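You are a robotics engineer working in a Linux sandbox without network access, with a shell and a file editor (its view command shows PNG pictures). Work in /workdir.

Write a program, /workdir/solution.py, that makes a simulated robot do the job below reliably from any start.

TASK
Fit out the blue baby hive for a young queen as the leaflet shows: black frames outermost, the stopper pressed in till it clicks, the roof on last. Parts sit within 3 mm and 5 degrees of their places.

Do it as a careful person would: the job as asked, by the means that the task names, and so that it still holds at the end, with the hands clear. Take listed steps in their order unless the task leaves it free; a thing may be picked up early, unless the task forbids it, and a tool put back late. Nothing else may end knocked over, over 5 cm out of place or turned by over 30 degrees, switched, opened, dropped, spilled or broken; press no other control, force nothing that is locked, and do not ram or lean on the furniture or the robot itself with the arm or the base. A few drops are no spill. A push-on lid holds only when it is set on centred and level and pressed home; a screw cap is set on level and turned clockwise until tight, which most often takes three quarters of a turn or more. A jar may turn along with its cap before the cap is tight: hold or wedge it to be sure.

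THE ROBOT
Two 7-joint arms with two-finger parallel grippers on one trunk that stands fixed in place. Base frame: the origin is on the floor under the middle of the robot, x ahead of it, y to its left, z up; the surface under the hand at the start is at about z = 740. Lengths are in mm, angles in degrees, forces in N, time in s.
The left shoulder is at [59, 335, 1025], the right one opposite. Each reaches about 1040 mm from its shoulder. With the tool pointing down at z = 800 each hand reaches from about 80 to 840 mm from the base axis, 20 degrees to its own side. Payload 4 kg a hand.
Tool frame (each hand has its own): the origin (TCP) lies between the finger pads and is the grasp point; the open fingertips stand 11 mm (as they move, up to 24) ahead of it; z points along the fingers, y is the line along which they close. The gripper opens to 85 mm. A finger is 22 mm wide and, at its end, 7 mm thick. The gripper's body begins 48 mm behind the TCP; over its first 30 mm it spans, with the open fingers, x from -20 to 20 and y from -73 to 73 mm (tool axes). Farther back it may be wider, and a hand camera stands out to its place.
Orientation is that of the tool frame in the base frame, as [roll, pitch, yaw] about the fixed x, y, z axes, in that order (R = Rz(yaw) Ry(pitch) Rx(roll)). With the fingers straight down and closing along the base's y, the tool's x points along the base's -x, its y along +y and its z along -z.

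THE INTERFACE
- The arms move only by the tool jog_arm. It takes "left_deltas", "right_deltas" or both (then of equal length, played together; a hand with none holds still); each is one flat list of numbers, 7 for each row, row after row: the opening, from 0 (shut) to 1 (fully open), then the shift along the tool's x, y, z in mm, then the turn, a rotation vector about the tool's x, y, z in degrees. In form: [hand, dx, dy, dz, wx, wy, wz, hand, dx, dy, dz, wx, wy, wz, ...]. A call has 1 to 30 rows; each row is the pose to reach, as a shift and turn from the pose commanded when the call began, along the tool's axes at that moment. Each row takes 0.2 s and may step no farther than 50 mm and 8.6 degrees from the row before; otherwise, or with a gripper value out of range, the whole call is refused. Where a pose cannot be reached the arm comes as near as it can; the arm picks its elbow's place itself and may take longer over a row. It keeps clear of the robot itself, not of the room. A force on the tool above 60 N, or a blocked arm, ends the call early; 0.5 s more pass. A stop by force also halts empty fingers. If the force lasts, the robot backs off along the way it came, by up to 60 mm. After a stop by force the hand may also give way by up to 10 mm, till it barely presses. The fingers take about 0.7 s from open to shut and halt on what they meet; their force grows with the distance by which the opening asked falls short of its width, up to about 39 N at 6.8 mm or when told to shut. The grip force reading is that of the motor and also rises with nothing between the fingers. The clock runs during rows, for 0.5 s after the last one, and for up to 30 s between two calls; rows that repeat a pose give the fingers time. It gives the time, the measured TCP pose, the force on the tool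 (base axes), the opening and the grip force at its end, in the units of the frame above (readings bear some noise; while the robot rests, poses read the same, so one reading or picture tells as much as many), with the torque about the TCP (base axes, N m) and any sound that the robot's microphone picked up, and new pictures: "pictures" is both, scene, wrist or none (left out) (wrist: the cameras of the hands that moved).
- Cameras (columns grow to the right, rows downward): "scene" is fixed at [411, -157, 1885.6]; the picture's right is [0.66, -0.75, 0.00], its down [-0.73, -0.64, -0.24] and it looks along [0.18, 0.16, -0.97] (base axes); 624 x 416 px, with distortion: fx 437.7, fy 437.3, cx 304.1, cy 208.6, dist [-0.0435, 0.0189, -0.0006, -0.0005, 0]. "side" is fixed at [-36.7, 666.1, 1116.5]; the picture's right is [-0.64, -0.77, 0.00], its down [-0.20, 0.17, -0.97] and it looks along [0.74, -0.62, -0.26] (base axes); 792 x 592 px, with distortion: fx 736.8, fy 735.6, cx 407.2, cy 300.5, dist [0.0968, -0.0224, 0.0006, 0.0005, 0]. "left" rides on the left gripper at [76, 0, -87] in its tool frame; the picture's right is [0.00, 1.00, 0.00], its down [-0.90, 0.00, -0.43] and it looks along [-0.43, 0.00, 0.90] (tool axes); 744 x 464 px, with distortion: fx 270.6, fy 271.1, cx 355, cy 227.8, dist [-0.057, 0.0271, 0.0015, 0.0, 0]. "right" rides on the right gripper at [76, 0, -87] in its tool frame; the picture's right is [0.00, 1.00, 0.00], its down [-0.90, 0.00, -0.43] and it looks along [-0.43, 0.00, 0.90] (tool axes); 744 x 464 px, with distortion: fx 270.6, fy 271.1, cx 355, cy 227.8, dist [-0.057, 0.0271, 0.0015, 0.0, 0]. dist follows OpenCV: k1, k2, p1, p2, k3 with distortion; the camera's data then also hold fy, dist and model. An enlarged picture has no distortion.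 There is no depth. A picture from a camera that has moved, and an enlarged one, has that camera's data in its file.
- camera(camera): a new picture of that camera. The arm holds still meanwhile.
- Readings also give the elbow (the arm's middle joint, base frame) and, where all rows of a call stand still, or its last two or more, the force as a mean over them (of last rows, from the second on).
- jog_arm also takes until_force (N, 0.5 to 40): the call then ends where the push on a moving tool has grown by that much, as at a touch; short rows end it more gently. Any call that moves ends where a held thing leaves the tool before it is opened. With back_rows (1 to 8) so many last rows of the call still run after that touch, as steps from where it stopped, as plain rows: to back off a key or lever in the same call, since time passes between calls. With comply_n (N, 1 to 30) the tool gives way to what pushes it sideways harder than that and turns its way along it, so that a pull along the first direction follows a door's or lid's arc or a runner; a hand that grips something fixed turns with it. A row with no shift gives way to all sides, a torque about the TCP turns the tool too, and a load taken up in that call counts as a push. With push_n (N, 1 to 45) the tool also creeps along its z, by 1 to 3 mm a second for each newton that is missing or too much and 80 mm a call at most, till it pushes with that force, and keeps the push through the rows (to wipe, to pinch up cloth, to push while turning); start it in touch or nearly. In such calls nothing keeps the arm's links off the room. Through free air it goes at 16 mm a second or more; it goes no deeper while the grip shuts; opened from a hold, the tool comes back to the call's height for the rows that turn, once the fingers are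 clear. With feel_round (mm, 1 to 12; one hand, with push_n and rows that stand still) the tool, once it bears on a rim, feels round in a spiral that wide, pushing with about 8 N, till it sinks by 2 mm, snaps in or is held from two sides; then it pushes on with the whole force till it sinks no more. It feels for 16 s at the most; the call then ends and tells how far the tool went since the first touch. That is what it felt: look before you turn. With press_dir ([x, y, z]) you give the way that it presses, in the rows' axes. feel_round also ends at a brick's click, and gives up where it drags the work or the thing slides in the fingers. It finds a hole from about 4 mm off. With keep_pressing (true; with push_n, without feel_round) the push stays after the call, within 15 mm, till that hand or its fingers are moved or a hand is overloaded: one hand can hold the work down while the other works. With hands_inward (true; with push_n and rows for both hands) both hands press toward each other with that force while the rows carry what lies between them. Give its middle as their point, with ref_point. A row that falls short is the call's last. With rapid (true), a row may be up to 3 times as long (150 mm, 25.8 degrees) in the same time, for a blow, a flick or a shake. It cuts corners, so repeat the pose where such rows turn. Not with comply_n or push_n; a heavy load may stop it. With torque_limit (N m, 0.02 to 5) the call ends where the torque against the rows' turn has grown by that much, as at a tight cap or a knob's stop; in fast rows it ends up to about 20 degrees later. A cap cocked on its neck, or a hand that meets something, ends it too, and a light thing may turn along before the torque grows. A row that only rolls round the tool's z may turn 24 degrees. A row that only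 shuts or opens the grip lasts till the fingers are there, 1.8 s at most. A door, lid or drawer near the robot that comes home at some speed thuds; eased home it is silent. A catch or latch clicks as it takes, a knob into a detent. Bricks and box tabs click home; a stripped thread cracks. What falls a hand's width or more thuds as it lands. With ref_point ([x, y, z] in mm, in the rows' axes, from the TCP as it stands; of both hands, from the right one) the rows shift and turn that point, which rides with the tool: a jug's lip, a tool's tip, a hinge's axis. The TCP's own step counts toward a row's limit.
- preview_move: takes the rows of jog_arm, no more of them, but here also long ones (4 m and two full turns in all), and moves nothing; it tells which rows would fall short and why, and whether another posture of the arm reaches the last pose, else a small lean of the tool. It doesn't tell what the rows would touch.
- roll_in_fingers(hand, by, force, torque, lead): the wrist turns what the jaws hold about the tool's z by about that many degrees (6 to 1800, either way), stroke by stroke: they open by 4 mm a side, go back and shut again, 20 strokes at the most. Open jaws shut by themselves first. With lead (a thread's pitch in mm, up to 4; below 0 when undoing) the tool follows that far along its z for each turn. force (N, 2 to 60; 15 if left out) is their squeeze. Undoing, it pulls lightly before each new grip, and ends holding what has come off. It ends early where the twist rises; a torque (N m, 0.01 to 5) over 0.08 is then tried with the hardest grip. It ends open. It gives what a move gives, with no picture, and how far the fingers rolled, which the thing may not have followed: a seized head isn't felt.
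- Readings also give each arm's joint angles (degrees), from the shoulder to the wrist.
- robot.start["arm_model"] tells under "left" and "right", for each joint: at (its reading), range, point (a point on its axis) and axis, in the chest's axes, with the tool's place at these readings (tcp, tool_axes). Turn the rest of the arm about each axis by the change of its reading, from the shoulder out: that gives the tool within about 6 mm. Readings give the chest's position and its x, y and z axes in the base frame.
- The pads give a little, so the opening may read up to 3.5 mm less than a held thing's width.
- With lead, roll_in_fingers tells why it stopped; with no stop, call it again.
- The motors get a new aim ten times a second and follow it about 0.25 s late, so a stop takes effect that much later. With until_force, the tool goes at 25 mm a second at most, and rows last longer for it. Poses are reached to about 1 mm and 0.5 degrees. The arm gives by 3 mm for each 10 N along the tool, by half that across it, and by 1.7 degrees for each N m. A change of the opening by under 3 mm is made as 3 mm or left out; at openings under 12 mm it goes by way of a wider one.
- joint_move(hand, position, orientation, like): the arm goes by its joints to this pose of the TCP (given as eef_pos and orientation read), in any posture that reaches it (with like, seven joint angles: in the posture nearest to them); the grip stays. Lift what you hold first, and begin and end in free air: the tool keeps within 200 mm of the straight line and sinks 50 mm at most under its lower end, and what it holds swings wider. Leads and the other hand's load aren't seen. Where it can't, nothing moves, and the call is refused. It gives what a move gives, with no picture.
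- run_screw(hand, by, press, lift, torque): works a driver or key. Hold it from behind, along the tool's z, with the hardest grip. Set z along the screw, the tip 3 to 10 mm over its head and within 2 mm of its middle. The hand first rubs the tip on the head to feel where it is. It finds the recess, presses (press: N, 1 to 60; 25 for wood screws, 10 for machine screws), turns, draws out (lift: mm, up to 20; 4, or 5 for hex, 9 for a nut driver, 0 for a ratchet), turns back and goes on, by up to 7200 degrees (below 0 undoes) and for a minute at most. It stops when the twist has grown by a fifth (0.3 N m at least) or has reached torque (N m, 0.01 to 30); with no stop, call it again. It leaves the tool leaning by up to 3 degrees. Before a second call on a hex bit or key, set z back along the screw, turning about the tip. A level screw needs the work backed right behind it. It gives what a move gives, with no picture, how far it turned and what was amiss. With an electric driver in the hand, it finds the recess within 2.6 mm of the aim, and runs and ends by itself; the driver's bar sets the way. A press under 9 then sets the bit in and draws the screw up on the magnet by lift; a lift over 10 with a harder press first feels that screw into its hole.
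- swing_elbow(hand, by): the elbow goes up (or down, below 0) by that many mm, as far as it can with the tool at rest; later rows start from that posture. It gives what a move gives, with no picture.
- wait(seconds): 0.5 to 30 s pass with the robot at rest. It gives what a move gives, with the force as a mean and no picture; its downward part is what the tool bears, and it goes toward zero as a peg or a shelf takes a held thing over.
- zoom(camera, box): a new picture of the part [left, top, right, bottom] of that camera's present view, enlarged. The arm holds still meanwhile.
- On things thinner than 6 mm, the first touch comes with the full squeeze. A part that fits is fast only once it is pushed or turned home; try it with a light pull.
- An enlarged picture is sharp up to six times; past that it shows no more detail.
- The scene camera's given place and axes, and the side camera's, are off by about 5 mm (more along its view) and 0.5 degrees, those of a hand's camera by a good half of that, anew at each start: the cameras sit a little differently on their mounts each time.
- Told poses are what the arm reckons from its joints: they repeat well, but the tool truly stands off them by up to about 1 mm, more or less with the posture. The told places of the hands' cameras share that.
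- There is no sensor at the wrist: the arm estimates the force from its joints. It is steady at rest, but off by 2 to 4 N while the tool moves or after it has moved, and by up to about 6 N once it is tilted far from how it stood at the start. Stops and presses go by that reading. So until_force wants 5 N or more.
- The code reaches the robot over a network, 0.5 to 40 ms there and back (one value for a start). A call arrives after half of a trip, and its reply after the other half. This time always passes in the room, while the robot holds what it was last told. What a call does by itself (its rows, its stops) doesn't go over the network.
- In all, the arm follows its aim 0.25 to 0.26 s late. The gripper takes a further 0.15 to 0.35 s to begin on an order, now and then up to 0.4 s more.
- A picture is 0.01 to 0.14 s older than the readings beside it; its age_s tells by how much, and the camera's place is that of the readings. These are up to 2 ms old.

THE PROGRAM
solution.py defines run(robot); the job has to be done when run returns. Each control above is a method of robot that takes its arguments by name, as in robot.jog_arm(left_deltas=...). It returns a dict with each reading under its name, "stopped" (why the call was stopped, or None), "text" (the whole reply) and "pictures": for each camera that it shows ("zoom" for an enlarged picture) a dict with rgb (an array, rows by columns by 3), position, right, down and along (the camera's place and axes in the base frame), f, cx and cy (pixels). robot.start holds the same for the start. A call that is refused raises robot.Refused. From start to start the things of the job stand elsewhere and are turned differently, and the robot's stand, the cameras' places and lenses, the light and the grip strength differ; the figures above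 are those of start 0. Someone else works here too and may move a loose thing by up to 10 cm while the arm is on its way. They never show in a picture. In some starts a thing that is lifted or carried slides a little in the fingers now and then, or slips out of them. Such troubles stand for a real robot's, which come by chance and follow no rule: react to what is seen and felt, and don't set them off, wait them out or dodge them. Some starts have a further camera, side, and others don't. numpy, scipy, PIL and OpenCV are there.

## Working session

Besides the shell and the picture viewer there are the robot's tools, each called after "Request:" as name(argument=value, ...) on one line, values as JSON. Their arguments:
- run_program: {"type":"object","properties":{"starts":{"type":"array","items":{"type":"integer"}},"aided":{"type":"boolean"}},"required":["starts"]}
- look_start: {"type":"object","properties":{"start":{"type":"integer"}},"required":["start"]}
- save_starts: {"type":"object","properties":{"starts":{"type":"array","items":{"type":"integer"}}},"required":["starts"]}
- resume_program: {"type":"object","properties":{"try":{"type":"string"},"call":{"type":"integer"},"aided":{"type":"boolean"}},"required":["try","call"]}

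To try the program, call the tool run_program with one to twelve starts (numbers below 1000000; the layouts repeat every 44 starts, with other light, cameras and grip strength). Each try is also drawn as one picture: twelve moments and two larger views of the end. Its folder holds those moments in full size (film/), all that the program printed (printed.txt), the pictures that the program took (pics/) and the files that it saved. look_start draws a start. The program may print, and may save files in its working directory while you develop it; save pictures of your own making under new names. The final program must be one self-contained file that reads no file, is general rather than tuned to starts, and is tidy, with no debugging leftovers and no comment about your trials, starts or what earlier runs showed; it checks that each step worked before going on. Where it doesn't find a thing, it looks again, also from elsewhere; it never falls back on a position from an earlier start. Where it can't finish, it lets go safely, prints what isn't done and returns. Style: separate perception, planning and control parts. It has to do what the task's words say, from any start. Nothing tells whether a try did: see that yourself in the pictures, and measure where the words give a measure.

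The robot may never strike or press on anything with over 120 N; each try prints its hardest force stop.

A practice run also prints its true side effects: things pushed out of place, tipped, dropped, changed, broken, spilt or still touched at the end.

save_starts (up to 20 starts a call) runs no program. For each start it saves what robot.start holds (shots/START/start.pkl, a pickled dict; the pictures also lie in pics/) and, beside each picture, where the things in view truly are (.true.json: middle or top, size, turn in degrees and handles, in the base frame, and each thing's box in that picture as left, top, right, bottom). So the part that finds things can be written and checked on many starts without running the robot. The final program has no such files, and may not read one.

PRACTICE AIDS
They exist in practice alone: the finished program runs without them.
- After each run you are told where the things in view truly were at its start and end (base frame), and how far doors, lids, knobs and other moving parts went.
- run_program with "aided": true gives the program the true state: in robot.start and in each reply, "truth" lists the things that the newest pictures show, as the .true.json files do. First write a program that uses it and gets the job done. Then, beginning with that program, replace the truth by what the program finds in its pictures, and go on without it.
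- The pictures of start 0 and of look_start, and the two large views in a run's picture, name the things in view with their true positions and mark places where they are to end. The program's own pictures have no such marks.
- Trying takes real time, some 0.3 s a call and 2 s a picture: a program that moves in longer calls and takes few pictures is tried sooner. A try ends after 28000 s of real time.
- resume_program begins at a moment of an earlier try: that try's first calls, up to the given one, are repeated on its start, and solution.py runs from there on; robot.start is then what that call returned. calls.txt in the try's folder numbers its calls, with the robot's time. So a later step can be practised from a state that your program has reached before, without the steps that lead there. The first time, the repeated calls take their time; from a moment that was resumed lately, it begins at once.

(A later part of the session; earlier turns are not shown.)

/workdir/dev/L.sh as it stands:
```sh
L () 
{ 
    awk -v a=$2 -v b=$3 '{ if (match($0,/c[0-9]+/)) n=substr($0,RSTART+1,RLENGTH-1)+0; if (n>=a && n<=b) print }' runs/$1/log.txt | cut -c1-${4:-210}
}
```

```bash
cd /workdir; . dev/L.sh; L 026_start7 283 330 220
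```

```text
c283 v24 confirm_fallen fondant block True [701.6 25.3 760.3 | -47.3 -89.5 121.7]
   .c284 jog_a r t598 [691.4, -14.8, 891.2] w 85.3 0.0 F [0.2, 1.7, 1.5] q [21, 76, -83, 16, 80, 102, -52]   
   .c285 jog_a r t599 [691.6, -14.8, 891.6] w 85.3 0.1 F [0.3, 1.6, 1.4] q [21, 76, -83, 16, 80, 102, -52]   
   .c286 jog_a r t605 [698.6, -11.5, 773.4] w 85.3 0.0 F [1.1, 1.7, -0.2] q [17, 85, -82, 25, 82, 92, -57] {'until_force': 6.0}  
   .c287 jog_a r t606 [698.6, -11.5, 773.7] w 71.6 0.8 F [1.3, 1.7, 0.6] q [17, 85, -82, 25, 81, 92, -57]   
   .c288 wait r t607 [698.6, -11.5, 773.7] w 71.6 0.7 F [1.3, 1.7, 0.6] q [17, 85, -82, 25, 81, 92, -57]   
   .c289 wait r t608 [698.6, -11.5, 773.7] w 71.6 0.6 F [1.3, 1.7, 0.7] q [17, 85, -82, 25, 81, 92, -57]   
   .c290 jog_a r t610 [698.6, -11.5, 773.6] w 77.8 0.0 F [1.1, 1.6, 0.1] q [17, 85, -82, 25, 81, 92, -57]   
   .c291 jog_a r t612 [698.6, -11.5, 773.7] w 71.6 0.1 F [1.1, 1.5, 0.3] q [17, 85, -82, 25, 81, 92, -57]   
   .c292 wait r t613 [698.6, -11.5, 773.7] w 71.6 0.7 F [1.1, 1.6, 0.2] q [17, 85, -82, 25, 81, 92, -57]   
   .c293 wait r t614 [698.6, -11.5, 773.7] w 71.6 0.3 F [1.1, 1.6, 0.3] q [17, 85, -82, 25, 81, 92, -57]   
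   .c294 jog_a r t615 [698.6, -11.5, 773.7] w 76.7 0.0 F [1.0, 1.6, 0.1] q [17, 85, -82, 25, 81, 92, -57]   
   .c295 jog_a r t617 [698.6, -11.5, 773.8] w 71.3 1.5 F [1.1, 1.7, 0.4] q [17, 85, -82, 25, 81, 92, -57]   
   .c296 wait r t618 [698.6, -11.5, 773.8] w 71.3 1.3 F [1.1, 1.7, 0.3] q [17, 85, -82, 25, 81, 92, -57]   
   .c297 wait r t619 [698.6, -11.5, 773.8] w 71.3 1.5 F [1.2, 1.6, 0.3] q [17, 85, -82, 25, 81, 92, -57]   
   .c298 jog_a r t620 [698.6, -11.5, 773.8] w 77.0 0.1 F [1.1, 1.7, 0.1] q [17, 85, -82, 25, 81, 92, -57]   
   .c299 jog_a r t622 [698.7, -11.7, 773.9] w 70.9 2.2 F [1.1, 1.7, 0.4] q [17, 85, -82, 25, 81, 92, -57]   
   .c300 wait r t623 [698.7, -11.7, 773.8] w 70.9 2.6 F [1.2, 1.6, 0.4] q [17, 85, -82, 25, 81, 92, -57]   
   .c301 wait r t624 [698.7, -11.7, 773.8] w 70.9 1.9 F [1.2, 1.6, 0.4] q [17, 85, -82, 25, 81, 92, -57]   
   .c302 jog_a r t626 [698.6, -10.9, 798.5] w 70.9 2.3 F [0.8, 2.1, -0.4] q [18, 83, -82, 24, 80, 93, -56]   
   .c303 jog_a r t629 [689.2, -16.3, 904.0] w 70.9 2.3 F [-1.0, 1.5, -0.5] q [21, 75, -80, 15, 77, 102, -52]   
c304 v25 track fondant block True ['0.78/0.96/300'] 
! meet c304 v25 w35.0 ax1
   .c305 jog_a r t631 [657.7, -32.4, 1005.0] w 70.9 2.0 F [-0.8, 0.7, -0.8] q [20, 67, -83, 15, 78, 111, -52]   
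   .c306 joint r t638 [606.4, -163.0, 1054.5] w 70.9 2.0 F [-2.0, 5.1, -2.1] q [-42, 68, -57, 80, -41, 68, 41]   
   .c307 jog_a r t640 [605.6, -162.4, 1032.5] w 70.9 2.0 F [-2.0, 4.4, -1.1] q [-41, 70, -56, 80, -41, 67, 43]   
   .c308 jog_a l t641 [499.9, 409.8, 1149.8] w 85.3 0.0 F [-0.2, -1.5, -0.2] q [-99, 30, -117, 106, 44, 52, -28]   
   .c309 joint l t648 [599.8, 262.3, 1080.1] w 85.3 0.1 F [-1.1, -1.2, 2.2] q [-48, 67, -56, 72, 142, -81, -55]   
   .c310 jog_a l t650 [599.9, 262.5, 1080.4] w 85.3 0.1 F [-1.2, -1.2, 2.4] q [-49, 67, -56, 72, 142, -81, -55]   
   .c311 jog_a r t652 [606.1, -12.6, 1032.3] w 70.9 2.3 F [-1.8, 4.9, -0.5] q [-28, 71, -60, 84, -48, 50, 48]   
   .c313 jog_a l t660 [599.8, 102.2, 1030.0] w 85.3 0.0 F [-1.1, -0.3, 0.8] q [-37, 70, -58, 84, 137, -59, -45] {'until_force': 6.0}  
c314 v27 track fondant block True ['0.91/1.00/338', '0.90/1.00/344'] 
c314 v27 meet True hold moved [-1.28 -0.1   0.2   0.88  2.72  0.11]
   .c315 jog_a l t661 [599.8, 102.4, 1030.1] w 49.3 0.1 F [-1.2, -0.3, 0.8] q [-37, 70, -58, 84, 137, -59, -45]   
   .c316 jog_a l t666 [599.6, 12.1, 1028.9] w 49.3 0.0 F [-1.0, -0.9, -0.7] q [-30, 74, -63, 88, 131, -46, -38] {'until_force': 6.0}  
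   .c317 jog_a l t668 [599.2, 12.1, 1029.2] w 35.3 2.9 F [-2.9, -1.4, 0.8] q [-30, 74, -63, 88, 131, -46, -38]   
   .c318 wait r t668 [606.3, -12.4, 1032.3] w 71.3 2.5 F [0.3, 4.8, -0.7] q [-28, 71, -60, 84, -48, 50, 48]   
   .c319 wait r t670 [606.3, -12.4, 1032.2] w 70.9 3.9 F [0.4, 4.8, -0.6] q [-28, 71, -60, 84, -48, 50, 48]   
! FAILED 1.0082063305978899 is not a number from 0 to 1
   .c321 jog_a l t671 [598.8, 12.3, 1060.2] w 35.3 2.7 F [-2.2, -2.1, -1.0] q [-30, 70, -63, 88, 130, -47, -41]  stopped in row 5 (right hand): the held thing left the tool; the commanded pose is now the measured one {'s
   .c322 jog_a l t674 [709.8, 37.1, 942.9] w 34.6 0.1 F [-1.4, -2.2, 0.7] q [-20, 84, -53, 57, 137, -64, -46]   {'heard': 'thud'}
   .c323 wait r t675 [606.1, -11.5, 1035.4] w 69.8 0.0 F [-2.2, 5.8, -1.8] q [-28, 71, -60, 84, -48, 50, 48]   
   .c324 wait r t676 [606.0, -11.5, 1035.4] w 69.8 0.0 F [-2.2, 5.8, -1.9] q [-28, 71, -60, 84, -48, 50, 48]   
! c324 the fondant block slipped out of the fingers
The left hand could not be put away: the fondant block slipped out of the fingers
The right hand could not be put away: 1.0082063305978899 is not a number from 0 to 1
c325 v27 cpu 70.910744339
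```

```bash
cd /workdir; ls; wc -l src/*.py; ls dev; ls runs | tail -30
```

```text
dev
g166.png
g279.png
g38.png
h_a.txt
h_b.txt
m.png
pics
runs
shots
solution.py
src
src_v1
src_v2
src_v3
start0
    88 src/a_geom.py
   142 src/b_shape.py
   224 src/c_kit.py
   397 src/d_vision.py
   209 src/e_hunt.py
   183 src/f_scene.py
   305 src/g_plan.py
   306 src/h_pick.py
   224 src/i_control.py
   586 src/j_job.py
  2664 total
L.sh
base.py
build.py
c1.py
col.py
colours.pkl
colours.py
colplot.py
colstat.py
core.py
crop.py
dp.py
drop.py
e1.py
e2.py
e3.py
e4.py
e5.py
e6.py
ed.py
f1.pkl
f1.py
f2.pkl
f2.py
f3.pkl
f3.py
f4.pkl
f4.py
f5.py
f6.py
g1.py
g2.py
g3.py
goon.py
h1.py
h2.py
h3.py
h4.py
hooks.py
k1.py
k2.py
kin.py
lay.py
lm.py
models.py
mont.py
multi.py
off.py
ov.py
p1.py
p2.py
p3.py
p4.py
p5.py
p6.py
pfit.py
reach.py
rect.py
resume.py
show.py
survey.py
t1.py
t2.py
t3.py
t4.py
t5.py
t6.py
t7.py
t8.py
t9.py
trace.py
x1.py
x2.py
x_one.py
x_prev.py
017_start1
018_start0
018_start10
018_start11
018_start13
018_start15
018_start16
018_start2
018_start5
018_start6
018_start7
018_start8
018_start9
019_start0
020_start0
020_start13
020_start2
020_start6
021_start0
022_start0
023_start0
024_start2
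025_start1
025_start3
025_start4
025_start7
025_start8
025_start9
026_start7
027_start4
```

```bash
cd /workdir; cat src/i_control.py
```

```text
# ======================================================================
# Control
# ======================================================================

MOST_ROWS = 30
SIGHT_TILT = 15.0
LIGHT_GRIP = 1.5


class Trouble(Exception):
    """Something keeps a step from being finished."""


class Slipped(Trouble):
    """A part has left the fingers."""


class HiveMoved(Trouble):
    """The hive is not where it was."""


def eased_path(start, end, step):
    """Poses from start to end, slow at both ends, no more than a step (mm) apart."""
    distance, angle = gap(start, end)
    count = int(np.ceil(1.6 * max(distance / step, angle / min(8.0, step / 4), 0.5)))
    twist = to_twist(inv(start) @ end)
    shares = (1 - np.cos(np.pi * np.arange(1, count + 1) / count)) / 2
    return [start @ from_twist(share * twist) for share in shares] + [end]


class Arm:
    """One arm with its gripper and its camera."""

    def __init__(self, robot, readings, hand, skyline):
        self.robot, self.readings, self.hand, self.skyline = robot, readings, hand, skyline
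        self.side = 1 if hand == "left" else -1
        chest = pose(nearest_rotation(np.transpose(readings["chest axes"])),
                     readings["chest position"])
        self.chain = Chain(readings["arm_model"][hand], chest)
        self.lens = readings["pictures"][hand]
        self.camera = inv(self.pose) @ camera_pose(self.lens)
        self.mount, self.bias = np.eye(4), np.eye(4)
        self.home = shift(500, 410 * self.side, 1150) @ tool_turn(0, 40)
        self.aim = self.pose
        self.opening = FULL_OPENING
        self.load, self.hold, self.grip = None, None, None
        self.heard = ""
        self.partner = None

    def read(self, name):
        return self.readings[f"{self.hand}_{name}"]

    @property
    def pose(self):
        rotation = Rotation.from_euler("xyz", self.read("orientation"), degrees=True)
        return pose(rotation.as_matrix(), self.read("eef_pos"))

    @property
    def width(self):
        return self.read("gripper_width")

    def gripper(self):
        return gripper_at(self.pose, self.width)

    def grip_force(self):
        """The grip force; a light one as the mean of several readings."""
        forces = [self.read("gripper_force")]
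        while len(forces) < 3 and np.mean(forces) < 2 * LIGHT_GRIP:
            self.readings.update(self.robot.wait(seconds=0.5))
            forces.append(self.read("gripper_force"))
        return np.mean(forces)

    def spans(self, width, slack=2.0):
        """Whether the jaws stand as they would on something that wide, or wider by the slack."""
        return max(0.3, width - 4.5) < self.width < width + slack

    def tool_for(self, target):
        """The pose of the tool that brings the load to a target."""
        return target @ inv(self.hold)

    def _note(self, reply):
        self.readings.update(reply)
        self.heard = str(reply.get("heard") or "")
        if self.load is None:
            return
        self.load.pose = self.pose @ self.hold
        pressing = self.read("gripper_force") > 0.6 or self.grip_force() > 0.4
        if not (pressing and self.spans(self.grip.width, FULL_OPENING)):
            part, self.load, self.aim = self.load, None, self.pose
            raise Slipped(f"the {part.name} slipped out of the fingers")

    def _play(self, path, **options):
        """Plays poses as rows; tells whether all of them ran."""
        for first in range(0, len(path), MOST_ROWS):
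            poses, back = path[first:first + MOST_ROWS], inv(self.aim)
            rows = [float(value) for target in poses
                    for value in (self.opening / FULL_OPENING, *to_twist(back @ target))]
            reply = self.robot.jog_arm(**{f"{self.hand}_deltas": rows}, **options)
            self.aim = poses[-1]
            self._note(reply)
            if reply["stopped"] or "out of reach" in reply["text"] or gap(self.pose, self.aim)[0] > 10:
                self.aim = self.pose
                return False
        return True

    def move(self, *targets, step=45.0, touch=None):
        """Goes straight to each target, or to a touch of that many newtons; tells if it arrived."""
        path = []
        for target in targets:
            path += eased_path(path[-1] if path else self.aim, target, step)
        ran = self._play(path, **({"until_force": touch} if touch else {}))
        distance, angle = gap(self.pose, targets[-1])
        return ran and distance < 3 and angle < 2

    def press_down(self, force, way=None):
        """Presses straight down, at rest or along a way; tells whether something clicked."""
        path = [self.aim] * 10 if way is None else eased_path(self.aim, shift(*way) @ self.aim, 12)
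        self._play(path, push_n=force, press_dir=(self.aim[:3, :3].T @ -UP).tolist())
        self.aim = self.pose
        return "snap" in self.heard or "click" in self.heard

    def set_opening(self, opening):
        if opening != self.opening:
            self.opening = opening
            self._play([self.aim] * 3)

    def take(self, part, pick):
        """Shuts the fingers on a part and keeps track of it; tells whether they caught it."""
        grip = pick.grip
        for opening in grip.closings:
            self.set_opening(opening)
            if self.spans(grip.width, 8 if pick.skew else 3) and self.grip_force() > LIGHT_GRIP:
                part.pose = part.pose @ pick.twin
                self.load, self.grip = part, grip
                self.hold = grip.centred(inv(self.pose) @ part.pose)
                return True
            self.set_opening(grip.release_opening)
        return False

    def let_go(self, opening):
        self.load = None
        self.set_opening(opening)

    def raised(self, tool, spare=0.0):
        """The pose over this one at which gripper and load pass over everything."""
        carried = [gripper_at(tool, self.width)]
        if self.load:
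            carried.append(self.load.at(tool @ self.hold))
        return raised(self.chain, tool, carried, self.skyline() + spare)

    def rise(self):
        """Goes gently up and out of everything."""
        self.move(self.raised(shift(z=40) @ self.aim), step=12)

    def swing(self, target):
        """Goes through free air into a posture with room to work; straight if the joints can't."""
        angles = Rotation.from_matrix(target[:3, :3]).as_euler("xyz", degrees=True)
        for posture in (self.chain.solve(target), np.array(self.read("joint angles"))):
            try:
                reply = self.robot.joint_move(hand=self.hand, position=target[:3, 3].tolist(),
                                              orientation=angles.tolist(), like=posture.tolist())
            except self.robot.Refused:
                continue
            self._note(reply)
            self.aim = target if gap(self.pose, target)[0] < 2 else self.pose
            return
        self.move(target)

    def cramped(self):
        angles, (low, high) = np.array(self.read("joint angles")), self.chain.limits.T
        return np.delete(np.minimum(angles - low, high - angles), 3).min() < 12

    def travel(self, target):
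        """Goes up, across and down to a target; tells if it arrived."""
        step = 30.0 if self.load else 45.0
        start, over = self.raised(self.aim), self.raised(target)
        if gap(start, over)[1] < 75:
            if self.move(start, over, step=step) and not self.cramped():
                return self.move(target, step=step)
        spare = 60 + (self.load.shape.radius if self.load else 0)
        self.move(self.raised(self.aim, spare), step=step)
        self.swing(self.raised(target, spare))
        return self.move(over, target, step=step)

    def viewpoint(self, target, distance, heading, elevation):
        """The tool's pose for a look at a point, past the fingers and within easy reach.

        The camera looks along the heading, about so many degrees off the vertical.
        """
        def looking(angle):
            tool = tool_turn(heading, angle + SIGHT_TILT)
            ray = apply(tool_turn(heading, angle), UP)
            return shift(*(target - distance * ray - apply(tool, self.camera[:3, 3]))) @ tool

        tools = [looking(elevation + change) for change in sorted(range(-30, 41, 5), key=abs)]
        return self.raised(min(tools, key=lambda tool: strain(self.chain, [tool], spare=25)))

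    def bearing(self, point):
        """The heading from the shoulder to a point."""
        x, y, _ = point - self.chain.shoulder
        return np.degrees(np.arctan2(y, x))

    def _frame(self, points):
        """The box in the camera's picture that holds the points."""
        size = np.array(self.lens["rgb"].shape[1::-1])
        if points is None:
            return [0, 0, *size.tolist()]
        local = apply(inv(self.pose @ self.camera), points)
        flat = local[:, :2] / np.maximum(local[:, 2:], 10.0)
        spread = np.minimum((flat ** 2).sum(1, keepdims=True), 3.0)
        first, second = self.lens["dist"][:2] if "dist" in self.lens else (0.0, 0.0)
        pixels = flat * (1 + first * spread + second * spread ** 2) * self.lens["f"]
        pixels = np.clip(pixels + (self.lens["cx"], self.lens["cy"]), 0, size)
        low, high = pixels.min(0), pixels.max(0)
        half = size / 2 * np.clip(((high - low + 24) / size).max(), 0.2, 1.0)
        middle = np.clip((low + high) / 2, half, size - half)
        return np.rint(np.r_[middle - half, middle + half]).astype(int).tolist()

    def look(self, points=None):
        """A view that is enlarged to the points; without points, all that the camera shows."""
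        reply = self.robot.zoom(camera=self.hand, box=self._frame(points))
        return View(reply["pictures"]["zoom"], self.mount, [self.gripper(), self.partner.gripper()])
```

```bash
cd /workdir; cat src/j_job.py
```

```text
# ======================================================================
# The job
# ======================================================================

TOUCH, FIRM_TOUCH = 6.0, 9.0
ATTEMPTS = 5
TOLERANCE, NEARLY = (3.0, 5.0), (8.0, 12.0)
DITHER = ((0, 0), (0, 0.7), (0, -0.7), (0.8, 0), (-0.8, 0), (0, 1.4), (0, -1.4), (1.5, 0), (-1.5, 0))
DRAG_FORCE = 8.0
PRESSES = (20, 30, 40, 45)
SEARCH_PLACES = ((0, 0, 0), (0, 0, 35), (0, 130, 0), (0, -130, 0), (110, 0, 0), (-110, 0, 0))


def around(point, reach):
    return (point[0] - reach, point[0] + reach), (point[1] - reach, point[1] + reach)


def cube(middle, half):
    return middle + np.array(list(product(both(half), repeat=3)))


class Job:
    def __init__(self, robot):
        readings = dict(robot.start)
        self.robot = robot
        self.left, self.right = (Arm(robot, readings, hand, self.skyline) for hand in ("left", "right"))
        self.left.partner, self.right.partner = self.right, self.left
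        self.worker = self.left
        self.scene = Scene()
        self.steps = leaflet(self.scene)
        self.done = []
        self.hive_origin = None
        self.taken_from = None
        self.strays = set()

    def skyline(self):
        return self.scene.skyline([self.left.load, self.right.load])

    def usual_arm(self, part):
        return self.right if part in self.scene.top_parts else self.left

    def put_to_work(self, chain):
        """Makes the arm with this chain the worker."""
        if self.worker.chain is not chain:
            self.park(self.worker)
            self.worker = self.worker.partner
        return self.worker

    def open_steps(self):
        return [step for step in self.steps if step not in self.done]

    # ---------------------------------------------------------------- finding things

    def park(self, arm):
        if gap(arm.aim, arm.home)[0] > 5:
            arm.travel(arm.home)

    def overview(self, arm, spot, turned_by=0.0):
        """Two views of the table round a spot, from places side by side."""
        spot = np.r_[spot[:2], TABLE_Z + 40]
        middle = arm.viewpoint(spot, 350, arm.bearing(spot) / 2 + turned_by, 10)
        corners = spot + np.array(list(product(both(170), both(200), (-40, 60))))
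        views = []
        for aside in both(70 * arm.side):
            arm.travel(middle @ shift(y=aside))
            views.append(arm.look(corners))
        return views

    def views_round(self, arm, spot, half):
        """Views of a cube round a spot from the left, from above, from the right and from the front."""
        views = []
        for turned_by, elevation in ((-55, 35), (0, 0), (55, 35), (0, 40)):
            distance = (self.skyline() + 130 - spot[2]) / np.cos(np.radians(elevation))
            arm.travel(arm.viewpoint(spot, max(distance, 200), arm.bearing(spot) + turned_by, elevation))
            views.append(arm.look(cube(spot, half)))
        return views

    def find(self, arm, things, spot, spread=STANDING, places=SEARCH_PLACES):
        """Searches for upright things round a spot, then from elsewhere; returns those not found."""
        missing = list(things)
        for x, y, turned_by in places:
            if missing:
                middle = np.add(spot[:2], (x, y))
                views = self.overview(arm, middle, arm.side * turned_by)
                missing = [thing for thing in missing
                           if not self.scene.search(views, thing, around(middle, 220), spread)]
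        return missing

    def find_hive(self, arm, spot, spread=STANDING):
        if self.find(arm, [self.scene.hive], spot, spread):
            raise Trouble("the hive was not found")

    def locate(self, part):
        """Finds a lost part however it lies: round where it was last seen, then farther off."""
        scene = self.scene
        self.strays.add(part)
        for x, y, _ in SEARCH_PLACES if scene.palettes[part.shape] else ():
            last = scene.last_seen[part]
            spot = np.r_[last.middle()[:2] + (x, y), TABLE_Z + 50]
            arm = self.usual_arm(part)
            arm = arm.partner if (spot[1] - scene.hive.middle()[1]) * arm.side < -90 else arm
            self.put_to_work(arm.chain)
            self.park(arm.partner)
            arm.set_opening(FULL_OPENING)
            views = self.views_round(arm, spot, 150)
            for base in (scene.hive, scene.board):
                if base.pose is not None:
                    scene.track(views, base, NUDGED, SHOVED)
            places = [step.target() for step in self.steps if step.part is part and step.base.pose is not None]
            low, high = spot + [(-200, -200, -50), (200, 200, 150)]
            likely = scene.hunt(views, part, low, high, [scene.landing(last), *places])
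            if not likely or likely[0][1].edges < 0.4:
                continue
            middle, half = likely[0][0].middle(), part.shape.radius
            views = self.views_round(arm, middle, half)
            likely = scene.hunt(views, part, middle - half, middle + half,
                                [trial.pose for trial, _ in likely[:3]] + places)
            if likely and likely[0][1].proves:
                part.pose = likely[0][0].pose
                return
        raise Trouble(f"the {part.name} was not found")

    def find_table_edge(self, y):
        """Measures the table's front edge beside a place."""
        arm = self.put_to_work((self.left if y > -100 else self.right).chain)
        front = min(thing.box()[:, 0].min() for thing in self.scene.known())
        self.park(arm.partner)
        arm.set_opening(FULL_OPENING)
        for aside in (0, 100, -100):
            spot = front, y + aside
            if self.scene.find_table_edge(self.overview(arm, spot), spot):
                return
        raise Trouble("the table's edge was not found")

    def calibrate(self, arm):
        """Finds how the hand's camera sits on its mount, from several views of the hive."""
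        hive = self.scene.hive
        for _ in range(ATTEMPTS):
            sightings = []
            for heading, elevation, distance in ((-55, 40, 300), (-20, 12, 230), (15, 45, 280), (-10, 25, 340)):
                arm.travel(arm.viewpoint(hive.points((0, 0, 90)), distance, arm.side * heading, elevation))
                view = arm.look(hive.box(8))
                if not self.scene.confirm([view], hive, ROUGHLY):
                    self.find_hive(arm, hive.middle(), ROUGHLY)
                    break
                sightings.append((view.told, inv(view.pose) @ hive.pose))
            else:
                arm.mount = mount_error(sightings, hive)
                return
        raise Trouble("the hive could not be measured")

    def take_stock(self, arm, spot, places=SEARCH_PLACES):
        """Finds all the parts that this hand has yet to fit."""
        scene = self.scene
        loose = [step.part for step in self.open_steps() if self.usual_arm(step.part) is arm]
        parts = [part for part in scene.inner_parts + scene.top_parts if part in loose]
        things = [scene.board] * (arm is self.left) + parts
        for thing in things:
            scene.lose(thing)
        for thing in self.find(arm, things, spot, places=places):
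            if thing in parts:
                self.locate(thing)
        for part in parts:
            if part.symmetry < 360:
                part.face(yaw_of(scene.hive.pose))
        fondants = [fondant for fondant in scene.fondants if fondant in parts]
        nearest_first = sorted((fondant.pose for fondant in fondants), key=lambda found: found[0, 3])
        for fondant, found in zip(fondants, nearest_first):
            fondant.pose = found

    def survey(self):
        hive = self.scene.hive
        for arm in (self.left, self.right):
            arm.set_opening(FULL_OPENING)
            arm.swing(arm.home)
        self.find_hive(self.right, (700, 0), ROUGHLY)
        self.calibrate(self.right)
        self.take_stock(self.right, (680, hive.middle()[1] - 350))
        self.park(self.right)
        self.calibrate(self.left)
        self.take_stock(self.left, (670, hive.middle()[1] + 320))
        self.hive_origin = hive.pose

    def sight(self, arm, thing, tool):
        """Measures a thing from round a grasp, a fallen one from all sides; tells if it is still there."""
        arm.set_opening(FULL_OPENING)
        if lean_of(thing.pose) < 8 and (thing.pose @ tool)[2, 0] > 0:
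            views = []
            for aside in (80.0 * arm.side, 0.0):
                arm.travel(arm.raised(shift(z=40) @ thing.pose @ tool) @ shift(y=aside))
                views.append(arm.look(thing.box(20)))
                if not self.scene.confirm(views, thing):
                    break
            else:
                return True
        return thing in self.strays and self.scene.confirm_fallen(
            self.views_round(arm, thing.middle(), thing.shape.radius), thing)

    # ---------------------------------------------------------------- keeping the hive within reach

    def find_hive_again(self, arm):
        hive = self.scene.hive
        self.park(arm.partner)
        self.find_hive(arm, hive.middle())
        self.hive_origin = hive.pose

    def slide_hive(self, plan):
        """Slides the open hive by its end walls till it stands about as planned; tells if it moved."""
        scene, hive, start = self.scene, self.scene.hive, self.scene.hive.pose
        for _ in range(0 if scene.cover in scene.seats else ATTEMPTS):
            goal = plan()
            grips = {arm: wall_grip(scene, arm.chain, arm.side, goal) for arm in (self.left, self.right)}
            travels = {arm: gap(goal @ grip.tool, hive.pose @ grip.tool)[0]
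                       for arm, grip in grips.items() if grip and not arm.load}
            arm = max(travels, key=travels.get, default=None)
            if travels.get(arm, 0) < (12 if near_origin(hive, self.hive_origin) else 6):
                break
            self.park(arm.partner)
            grip, tool = grips[arm], grips[arm].tool
            if not self.sight(arm, hive, tool):
                self.find_hive_again(arm)
                continue
            arm.set_opening(grip.approach_opening)
            if arm.move(hive.pose @ tool, touch=TOUCH):
                arm.set_opening(0)
                if arm.spans(grip.width):
                    arm.move(goal @ tool, step=8)
                    hive.pose = arm.pose @ inv(tool)
                arm.set_opening(grip.approach_opening)
            arm.rise()
            arm.set_opening(FULL_OPENING)
            if not scene.confirm([arm.look()], hive, SHOVED):
                self.find_hive(arm, hive.middle())
        return gap(start, hive.pose)[0] > 10

    def draw_hive_near(self):
        """Brings the hive to where, close to its origin, all places are within easiest reach."""
        steps = self.open_steps()
        chains = [self.usual_arm(step.part).chain for step in steps]
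        self.slide_hive(lambda: plan_hive_pose(self.scene, steps, chains, self.hive_origin))

    def look_together(self, arm, own, points):
        """Adds the idle hand's view to a hand's own views and measures the hive in them."""
        watcher = arm.partner
        watching = watcher.look(points)
        watching.pose = watcher.bias @ watching.pose
        change = self.scene.register(own, watching)
        if change is None:
            raise HiveMoved("the hive is not where it was")
        watcher.bias, watching.pose = change @ watcher.bias, change @ watching.pose
        return own + [watching]

    def post(self, arm):
        """Brings the idle hand to where it sees the hive from the side."""
        hive, watcher = self.scene.hive, arm.partner
        heading = yaw_of(hive.pose) + 90 - watcher.side * 63
        target = watcher.viewpoint(hive.points((-20 * watcher.side, 0, 120)), 360, heading, 58)
        distance, angle = gap(watcher.aim, target)
        if distance > 25 or angle > 8:
            watcher.set_opening(FULL_OPENING)
            watcher.travel(target)
            arm.travel(arm.viewpoint(hive.points((0, 0, RIM_Z)), 220, yaw_of(hive.pose) + 90, 15))
            self.look_together(arm, [arm.look(hive.box(10))], hive.box(25))

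    def at_hive(self, step, action=None):
        """Posts the idle hand and does an action at the hive; starts anew if the hive has been moved."""
        arm = self.worker
        for _ in range(ATTEMPTS):
            try:
                self.post(arm)
                return action and action(step)
            except HiveMoved:
                arm.rise()
                self.find_hive_again(arm.partner)
                self.draw_hive_near()
        raise Trouble("the hive could not be kept in sight")

    # ---------------------------------------------------------------- picking up

    def pick(self, fetching):
        """Takes up a part with the hand and by the grip that suit the way it lies; tells if it did.

        A part that has fallen into its place stays there if no hand can get at it.
        """
        part, misses = fetching.part, 0
        for _ in range(2 * ATTEMPTS):
            pick = fetching.pick(Surroundings.within(self.scene, part))
            if pick is None and fetching.step.within(NEARLY):
                return False
            if part in self.strays and (pick is None or misses > 1):
                if not self.work_loose(fetching) and pick is None:
                    raise Trouble(f"the {part.name} lies out of the hands' reach")
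                misses = 0
            elif pick and self.sight(self.put_to_work(pick.chain), part, pick.tool(np.eye(4))):
                fetching.failed.append(pick.tool(part.pose))
                if self.take_up(self.worker, part, pick):
                    return True
                misses += 1
            self.look_again(part)
        raise Trouble(f"the {part.name} could not be picked up")

    def take_up(self, arm, part, pick):
        """Goes in, grips a part and lifts it a little; draws back and says so if that fails."""
        tool = pick.tool(part.pose)
        arm.set_opening(pick.opening)
        over = arm.raised(pick.entry @ tool)
        if gap(arm.aim, over)[1] > 1 or gap(arm.aim, over)[0] > 45:
            arm.travel(over)
        way_in = [tool] if np.allclose(pick.entry, np.eye(4)) else [pick.entry @ tool, tool]
        if arm.move(*way_in, touch=TOUCH):
            if arm.take(part, pick):
                self.scene.seats.pop(part, None)
                self.taken_from = part.pose
                arm.move(pick.exit @ tool, shift(z=25) @ pick.exit @ tool, step=10)
                return True
            arm.set_opening(pick.opening)
        arm.move(pick.entry @ arm.aim, step=10)
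        arm.rise()
        return False

    def work_loose(self, fetching):
        """Makes a part easier to get at, by sliding the hive or by dragging it; tells if it did."""
        part, scene = fetching.part, self.scene
        self.find_table_edge(part.middle()[1])
        scene.seats.pop(part, None)
        drag_cost, drag = plan_drag(fetching, scene)
        if scene.in_hive(part):
            scene.seat(part, scene.hive)
        slide_cost, goal = plan_room(fetching, scene)
        if slide_cost < drag_cost and self.slide_hive(lambda: goal):
            return True
        if drag is None:
            return False
        arm, force = self.put_to_work(drag.chain), DRAG_FORCE / (2 if fetching.soft else 1)
        self.park(arm.partner)
        arm.set_opening(0)
        if arm.travel(shift(z=6) @ drag.tool):
            arm.press_down(force)
            arm.press_down(force, drag.way)
            part.pose = shift(*drag.way) @ part.pose
        arm.rise()
        return True

    def look_again(self, part):
        """Searches for a part that is not where it was: first with those that stood by it, then alone."""
        arm, scene = self.usual_arm(part), self.scene
        if part in self.strays or part in scene.seats:
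            scene.lose(part)
            self.locate(part)
        else:
            self.strays.add(part)
            loose = [step.part.middle() for step in self.open_steps() if self.usual_arm(step.part) is arm]
            self.take_stock(self.put_to_work(arm.chain), np.median(loose, axis=0), SEARCH_PLACES[:2])

    def measure_load(self, arm, views):
        """Fits the part that an arm holds; tells whether the views show it in the fingers."""
        part, grip = arm.load, arm.grip
        part.pose = arm.pose @ grip.centred(arm.hold)
        if not self.scene.track(views, part, grip.play(2, 2), grip.play(6, 8), grip.play(10, 16)):
            return False
        if part.symmetry < 1:
            part.face(yaw_of(arm.pose @ arm.hold))
        arm.hold = inv(arm.pose) @ part.pose
        return True

    def meet(self, pick):
        """Holds the part out to the idle hand, which measures it from two places before its grip."""
        giver, taker, part = self.worker, self.worker.partner, self.worker.load
        tools = {giver: inv(giver.hold), taker: pick.twin @ pick.grip.tool}
        meeting = meeting_pose(tools[self.left], tools[self.right], part.shape.centre,
                               self.skyline() + max(part.shape.radius, 60) + 90)
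        self.park(taker)
        taker.set_opening(FULL_OPENING)
        giver.travel(shift(y=150 * giver.side) @ meeting @ tools[giver])
        taker.travel(shift(y=120 * taker.side, z=50) @ meeting @ tools[taker] @ shift(z=-130))
        giver.move(meeting @ tools[giver], step=30)
        views = [taker.look(part.box(25))]
        taker.move(meeting @ tools[taker] @ shift(z=-90), touch=TOUCH)
        views.append(taker.look(part.box(25)))
        if self.measure_load(giver, views):
            return True
        middle, half = giver.pose[:3, 3], 2 * part.shape.radius
        for trial, proof in self.scene.hunt(views, part, middle - half, middle + half, [part.pose])[:1]:
            if proof.proves:
                giver.hold = inv(giver.pose) @ trial.pose
        return False

    def hand_over(self, fetching):
        """Passes the part to the other hand, which takes it by a better grip."""
        giver, taker, part = self.worker, self.worker.partner, fetching.part
        giver.move(giver.raised(giver.aim), step=15)
        self.measure_load(giver, [giver.look(part.box(25))])
        for _ in range(ATTEMPTS):
            held = replace(giver.grip, tool=inv(giver.hold))
            pick = next(filter(None, (fetching.next_pass(giver.chain, held, room) for room in HAND_ROOMS)), None)
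            if pick is None:
                break
            grip = pick.grip.twinned(pick.twin)
            if self.meet(pick) and hands_fit(replace(giver.grip, tool=inv(giver.hold)), grip, 2):
                taker.set_opening(grip.approach_opening)
                tool = part.pose @ grip.tool
                if taker.move(tool @ shift(z=-40), tool, touch=TOUCH) and taker.take(part, pick):
                    giver.let_go(giver.grip.approach_opening)
                    self.worker = taker
            for arm in (giver, taker) if self.worker is taker else (taker, giver):
                if not arm.load:
                    arm.move(arm.aim @ shift(z=-90), step=15)
                arm.move(shift(y=150 * arm.side) @ arm.aim, step=30)
            if self.worker is taker:
                return self.park(giver)
        raise Trouble(f"the {part.name} could not be passed to the other hand")

    def fetch(self, step):
        """Gets the step's part into a hand, by a grip that can set it in place; tells if it did."""
        arm = self.usual_arm(step.part)
        fetching = Fetching(step, (arm.chain, arm.partner.chain))
        if not self.pick(fetching):
            return False
        for _ in range(ATTEMPTS):
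            if self.worker.grip in step.grips:
                return True
            self.hand_over(fetching)
        raise Trouble(f"the {step.part.name} could not be turned upright")

    # ---------------------------------------------------------------- putting in place

    def sense(self, step):
        """Measures the held part and what takes it, with the cameras of both hands."""
        arm, part, scene = self.worker, step.part, self.scene
        points = np.r_[part.box(10), scene.hive.box()]
        views = self.look_together(arm, [arm.look(points)], points)
        if step.base is not scene.hive:
            scene.track(views, step.base, NUDGED, least=0.7)
        if not self.measure_load(arm, views):
            raise Trouble(f"the {part.name} is not where it was in the fingers")

    def align(self, step, gate):
        arm = self.worker
        for _ in range(4):
            self.sense(step)
            distance, angle = gap(step.part.pose, step.target(gate))
            arm.move(arm.tool_for(step.target(gate)), step=10, touch=TOUCH)
            if distance < (5 if gate == step.gates[0] else 2) and angle < 2:
                return

    def lower(self, step, drop):
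        """Lowers the part to a height over its place, trying again beside it wherever it catches."""
        arm, gate, touch = self.worker, step.gates[-1], TOUCH
        for x, y in DITHER:
            way = (gate[0] + x, gate[1] + y, gate[2]), (x, y, drop or -1.0)
            arm.move(*(arm.tool_for(step.target(offset)) for offset in way), step=10, touch=touch)
            if arm.grip.soft:
                self.sense(step)
            height = (inv(step.target()) @ step.part.pose)[2, 3]
            if height < drop + 2.5:
                return
            gate = (*gate[:2], min(height + 6, step.gates[-1][2]))
            touch = TOUCH if arm.grip.soft else FIRM_TOUCH
            arm.move(shift(z=4) @ arm.aim, step=10)
            arm.move(arm.tool_for(step.target(gate)), step=10, touch=TOUCH)
            self.align(step, gate)
        raise Trouble(f"the {step.part.name} does not go into its place")

    def place(self, step):
        """Sets the held part in its place and lets it go as low as the fingers can reach."""
        arm, part, grip, scene = self.worker, step.part, self.worker.grip, self.scene
        arm.travel(arm.tool_for(step.target(step.gates[0])))
        self.align(step, step.gates[0])
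        for gate in step.gates[1:]:
            arm.move(arm.tool_for(step.target(gate)), step=10, touch=TOUCH)
            self.align(step, gate)
        drop = release_height(arm.tool_for(step.target()), (grip.width, grip.release_opening),
                              scene.others(part))
        self.lower(step, drop)
        arm.let_go(grip.release_opening)
        arm.rise()

    def press_home(self, step):
        """Presses on the stopper with the shut fingers, ever harder, till it clicks."""
        arm, part = self.worker, step.part
        pushes = top_grips((0, 0, part.shape.high[2]), 0, (20, 10, 30, 40))
        tool = part.pose @ easiest_grip(arm.chain, pushes, [shift(z=8) @ part.pose], []).tool
        arm.set_opening(0)
        arm.travel(shift(z=8) @ tool)
        arm.move(shift(z=-3) @ tool, step=5, touch=TOUCH)
        clicked = any(arm.press_down(force) for force in PRESSES)
        arm.rise()
        return clicked

    def inspect(self, step):
        """Looks for a part in or just over its place; tells whether it is there."""
        arm, part, scene = self.worker, step.part, self.scene
        placed = part.at(step.target())
        top = placed.points(part.shape.centre * (1, 1, 0) + part.shape.high * UP)
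        middle = arm.viewpoint(top, 200, yaw_of(placed.pose @ step.grips[0].tool), 15)
        arm.set_opening(FULL_OPENING)
        views = []
        for aside in both(40 * arm.side):
            arm.travel(middle @ shift(y=aside))
            views.append(arm.look(np.r_[placed.box(20), scene.hive.box()]))
        part.pose = placed.pose
        views = self.look_together(arm, views, scene.hive.box(25))
        if step.base is not scene.hive:
            scene.track(views, step.base, NUDGED, least=0.6)
        if not scene.settle(views, part, step.target(), np.arange(0, step.gates[-1][2], 6)):
            scene.lose(part)
            return False
        if part.symmetry < 360:
            part.face(yaw_of(step.target()))
        scene.seat(part, step.base)
        return True

    def sits(self, step):
        """Checks that a part is in its place; presses the stopper till it clicks."""
        if not (self.at_hive(step, self.inspect) and step.within(np.add(TOLERANCE, 1))):
            return False
        if step.part is self.scene.stopper:
            if not (self.press_home(step) and self.at_hive(step, self.inspect)):
                return False
        return step.grips[0].soft or step.within(TOLERANCE)

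    def fit_part(self, step):
        part = step.part
        self.worker = self.usual_arm(part)
        self.at_hive(step)
        for _ in range(ATTEMPTS):
            try:
                if part.pose is None:
                    self.locate(part)
                if self.fetch(step):
                    self.at_hive(step, self.place)
                if self.sits(step):
                    self.done.append(step)
                    return
            except Slipped as slip:
                print(slip)
                self.scene.lose(part)
                self.worker.rise()
            except Trouble as trouble:
                if not self.worker.load:
                    raise
                print(trouble)
                self.put_down(self.worker)
                self.scene.lose(part)
        raise Trouble(f"the {part.name} does not sit in its place")

    def put_down(self, arm):
        """Sets what a hand holds down where it was taken from."""
        arm.rise()
        spot = self.taken_from
        if gap(arm.load.pose, spot)[1] > 60:
            spot = pose(arm.load.pose[:3, :3], spot[:3, 3])
        arm.travel(arm.raised(arm.tool_for(spot)))
        arm.move(arm.tool_for(spot), touch=TOUCH)
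        arm.let_go(arm.width + 8)
        arm.rise()

    def withdraw(self):
        """Puts down whatever a hand still holds and takes both hands away."""
        for arm in (self.left, self.right):
            try:
                if arm.load:
                    self.put_down(arm)
                self.park(arm)
            except (Trouble, self.robot.Refused) as trouble:
                print(f"The {arm.hand} hand could not be put away: {trouble}")

    def run(self):
        try:
            self.survey()
            self.draw_hive_near()
            for step in self.open_steps():
                self.fit_part(step)
                if not near_origin(self.scene.hive, self.hive_origin):
                    self.draw_hive_near()
            print("Done: the hive is fitted out.")
        except (Trouble, self.robot.Refused) as trouble:
            names = ", ".join(step.part.name for step in self.open_steps())
            print(f"Not done: {names}. Stopped because {trouble}.")
        self.withdraw()


def run(robot):
    Job(robot).run()
```

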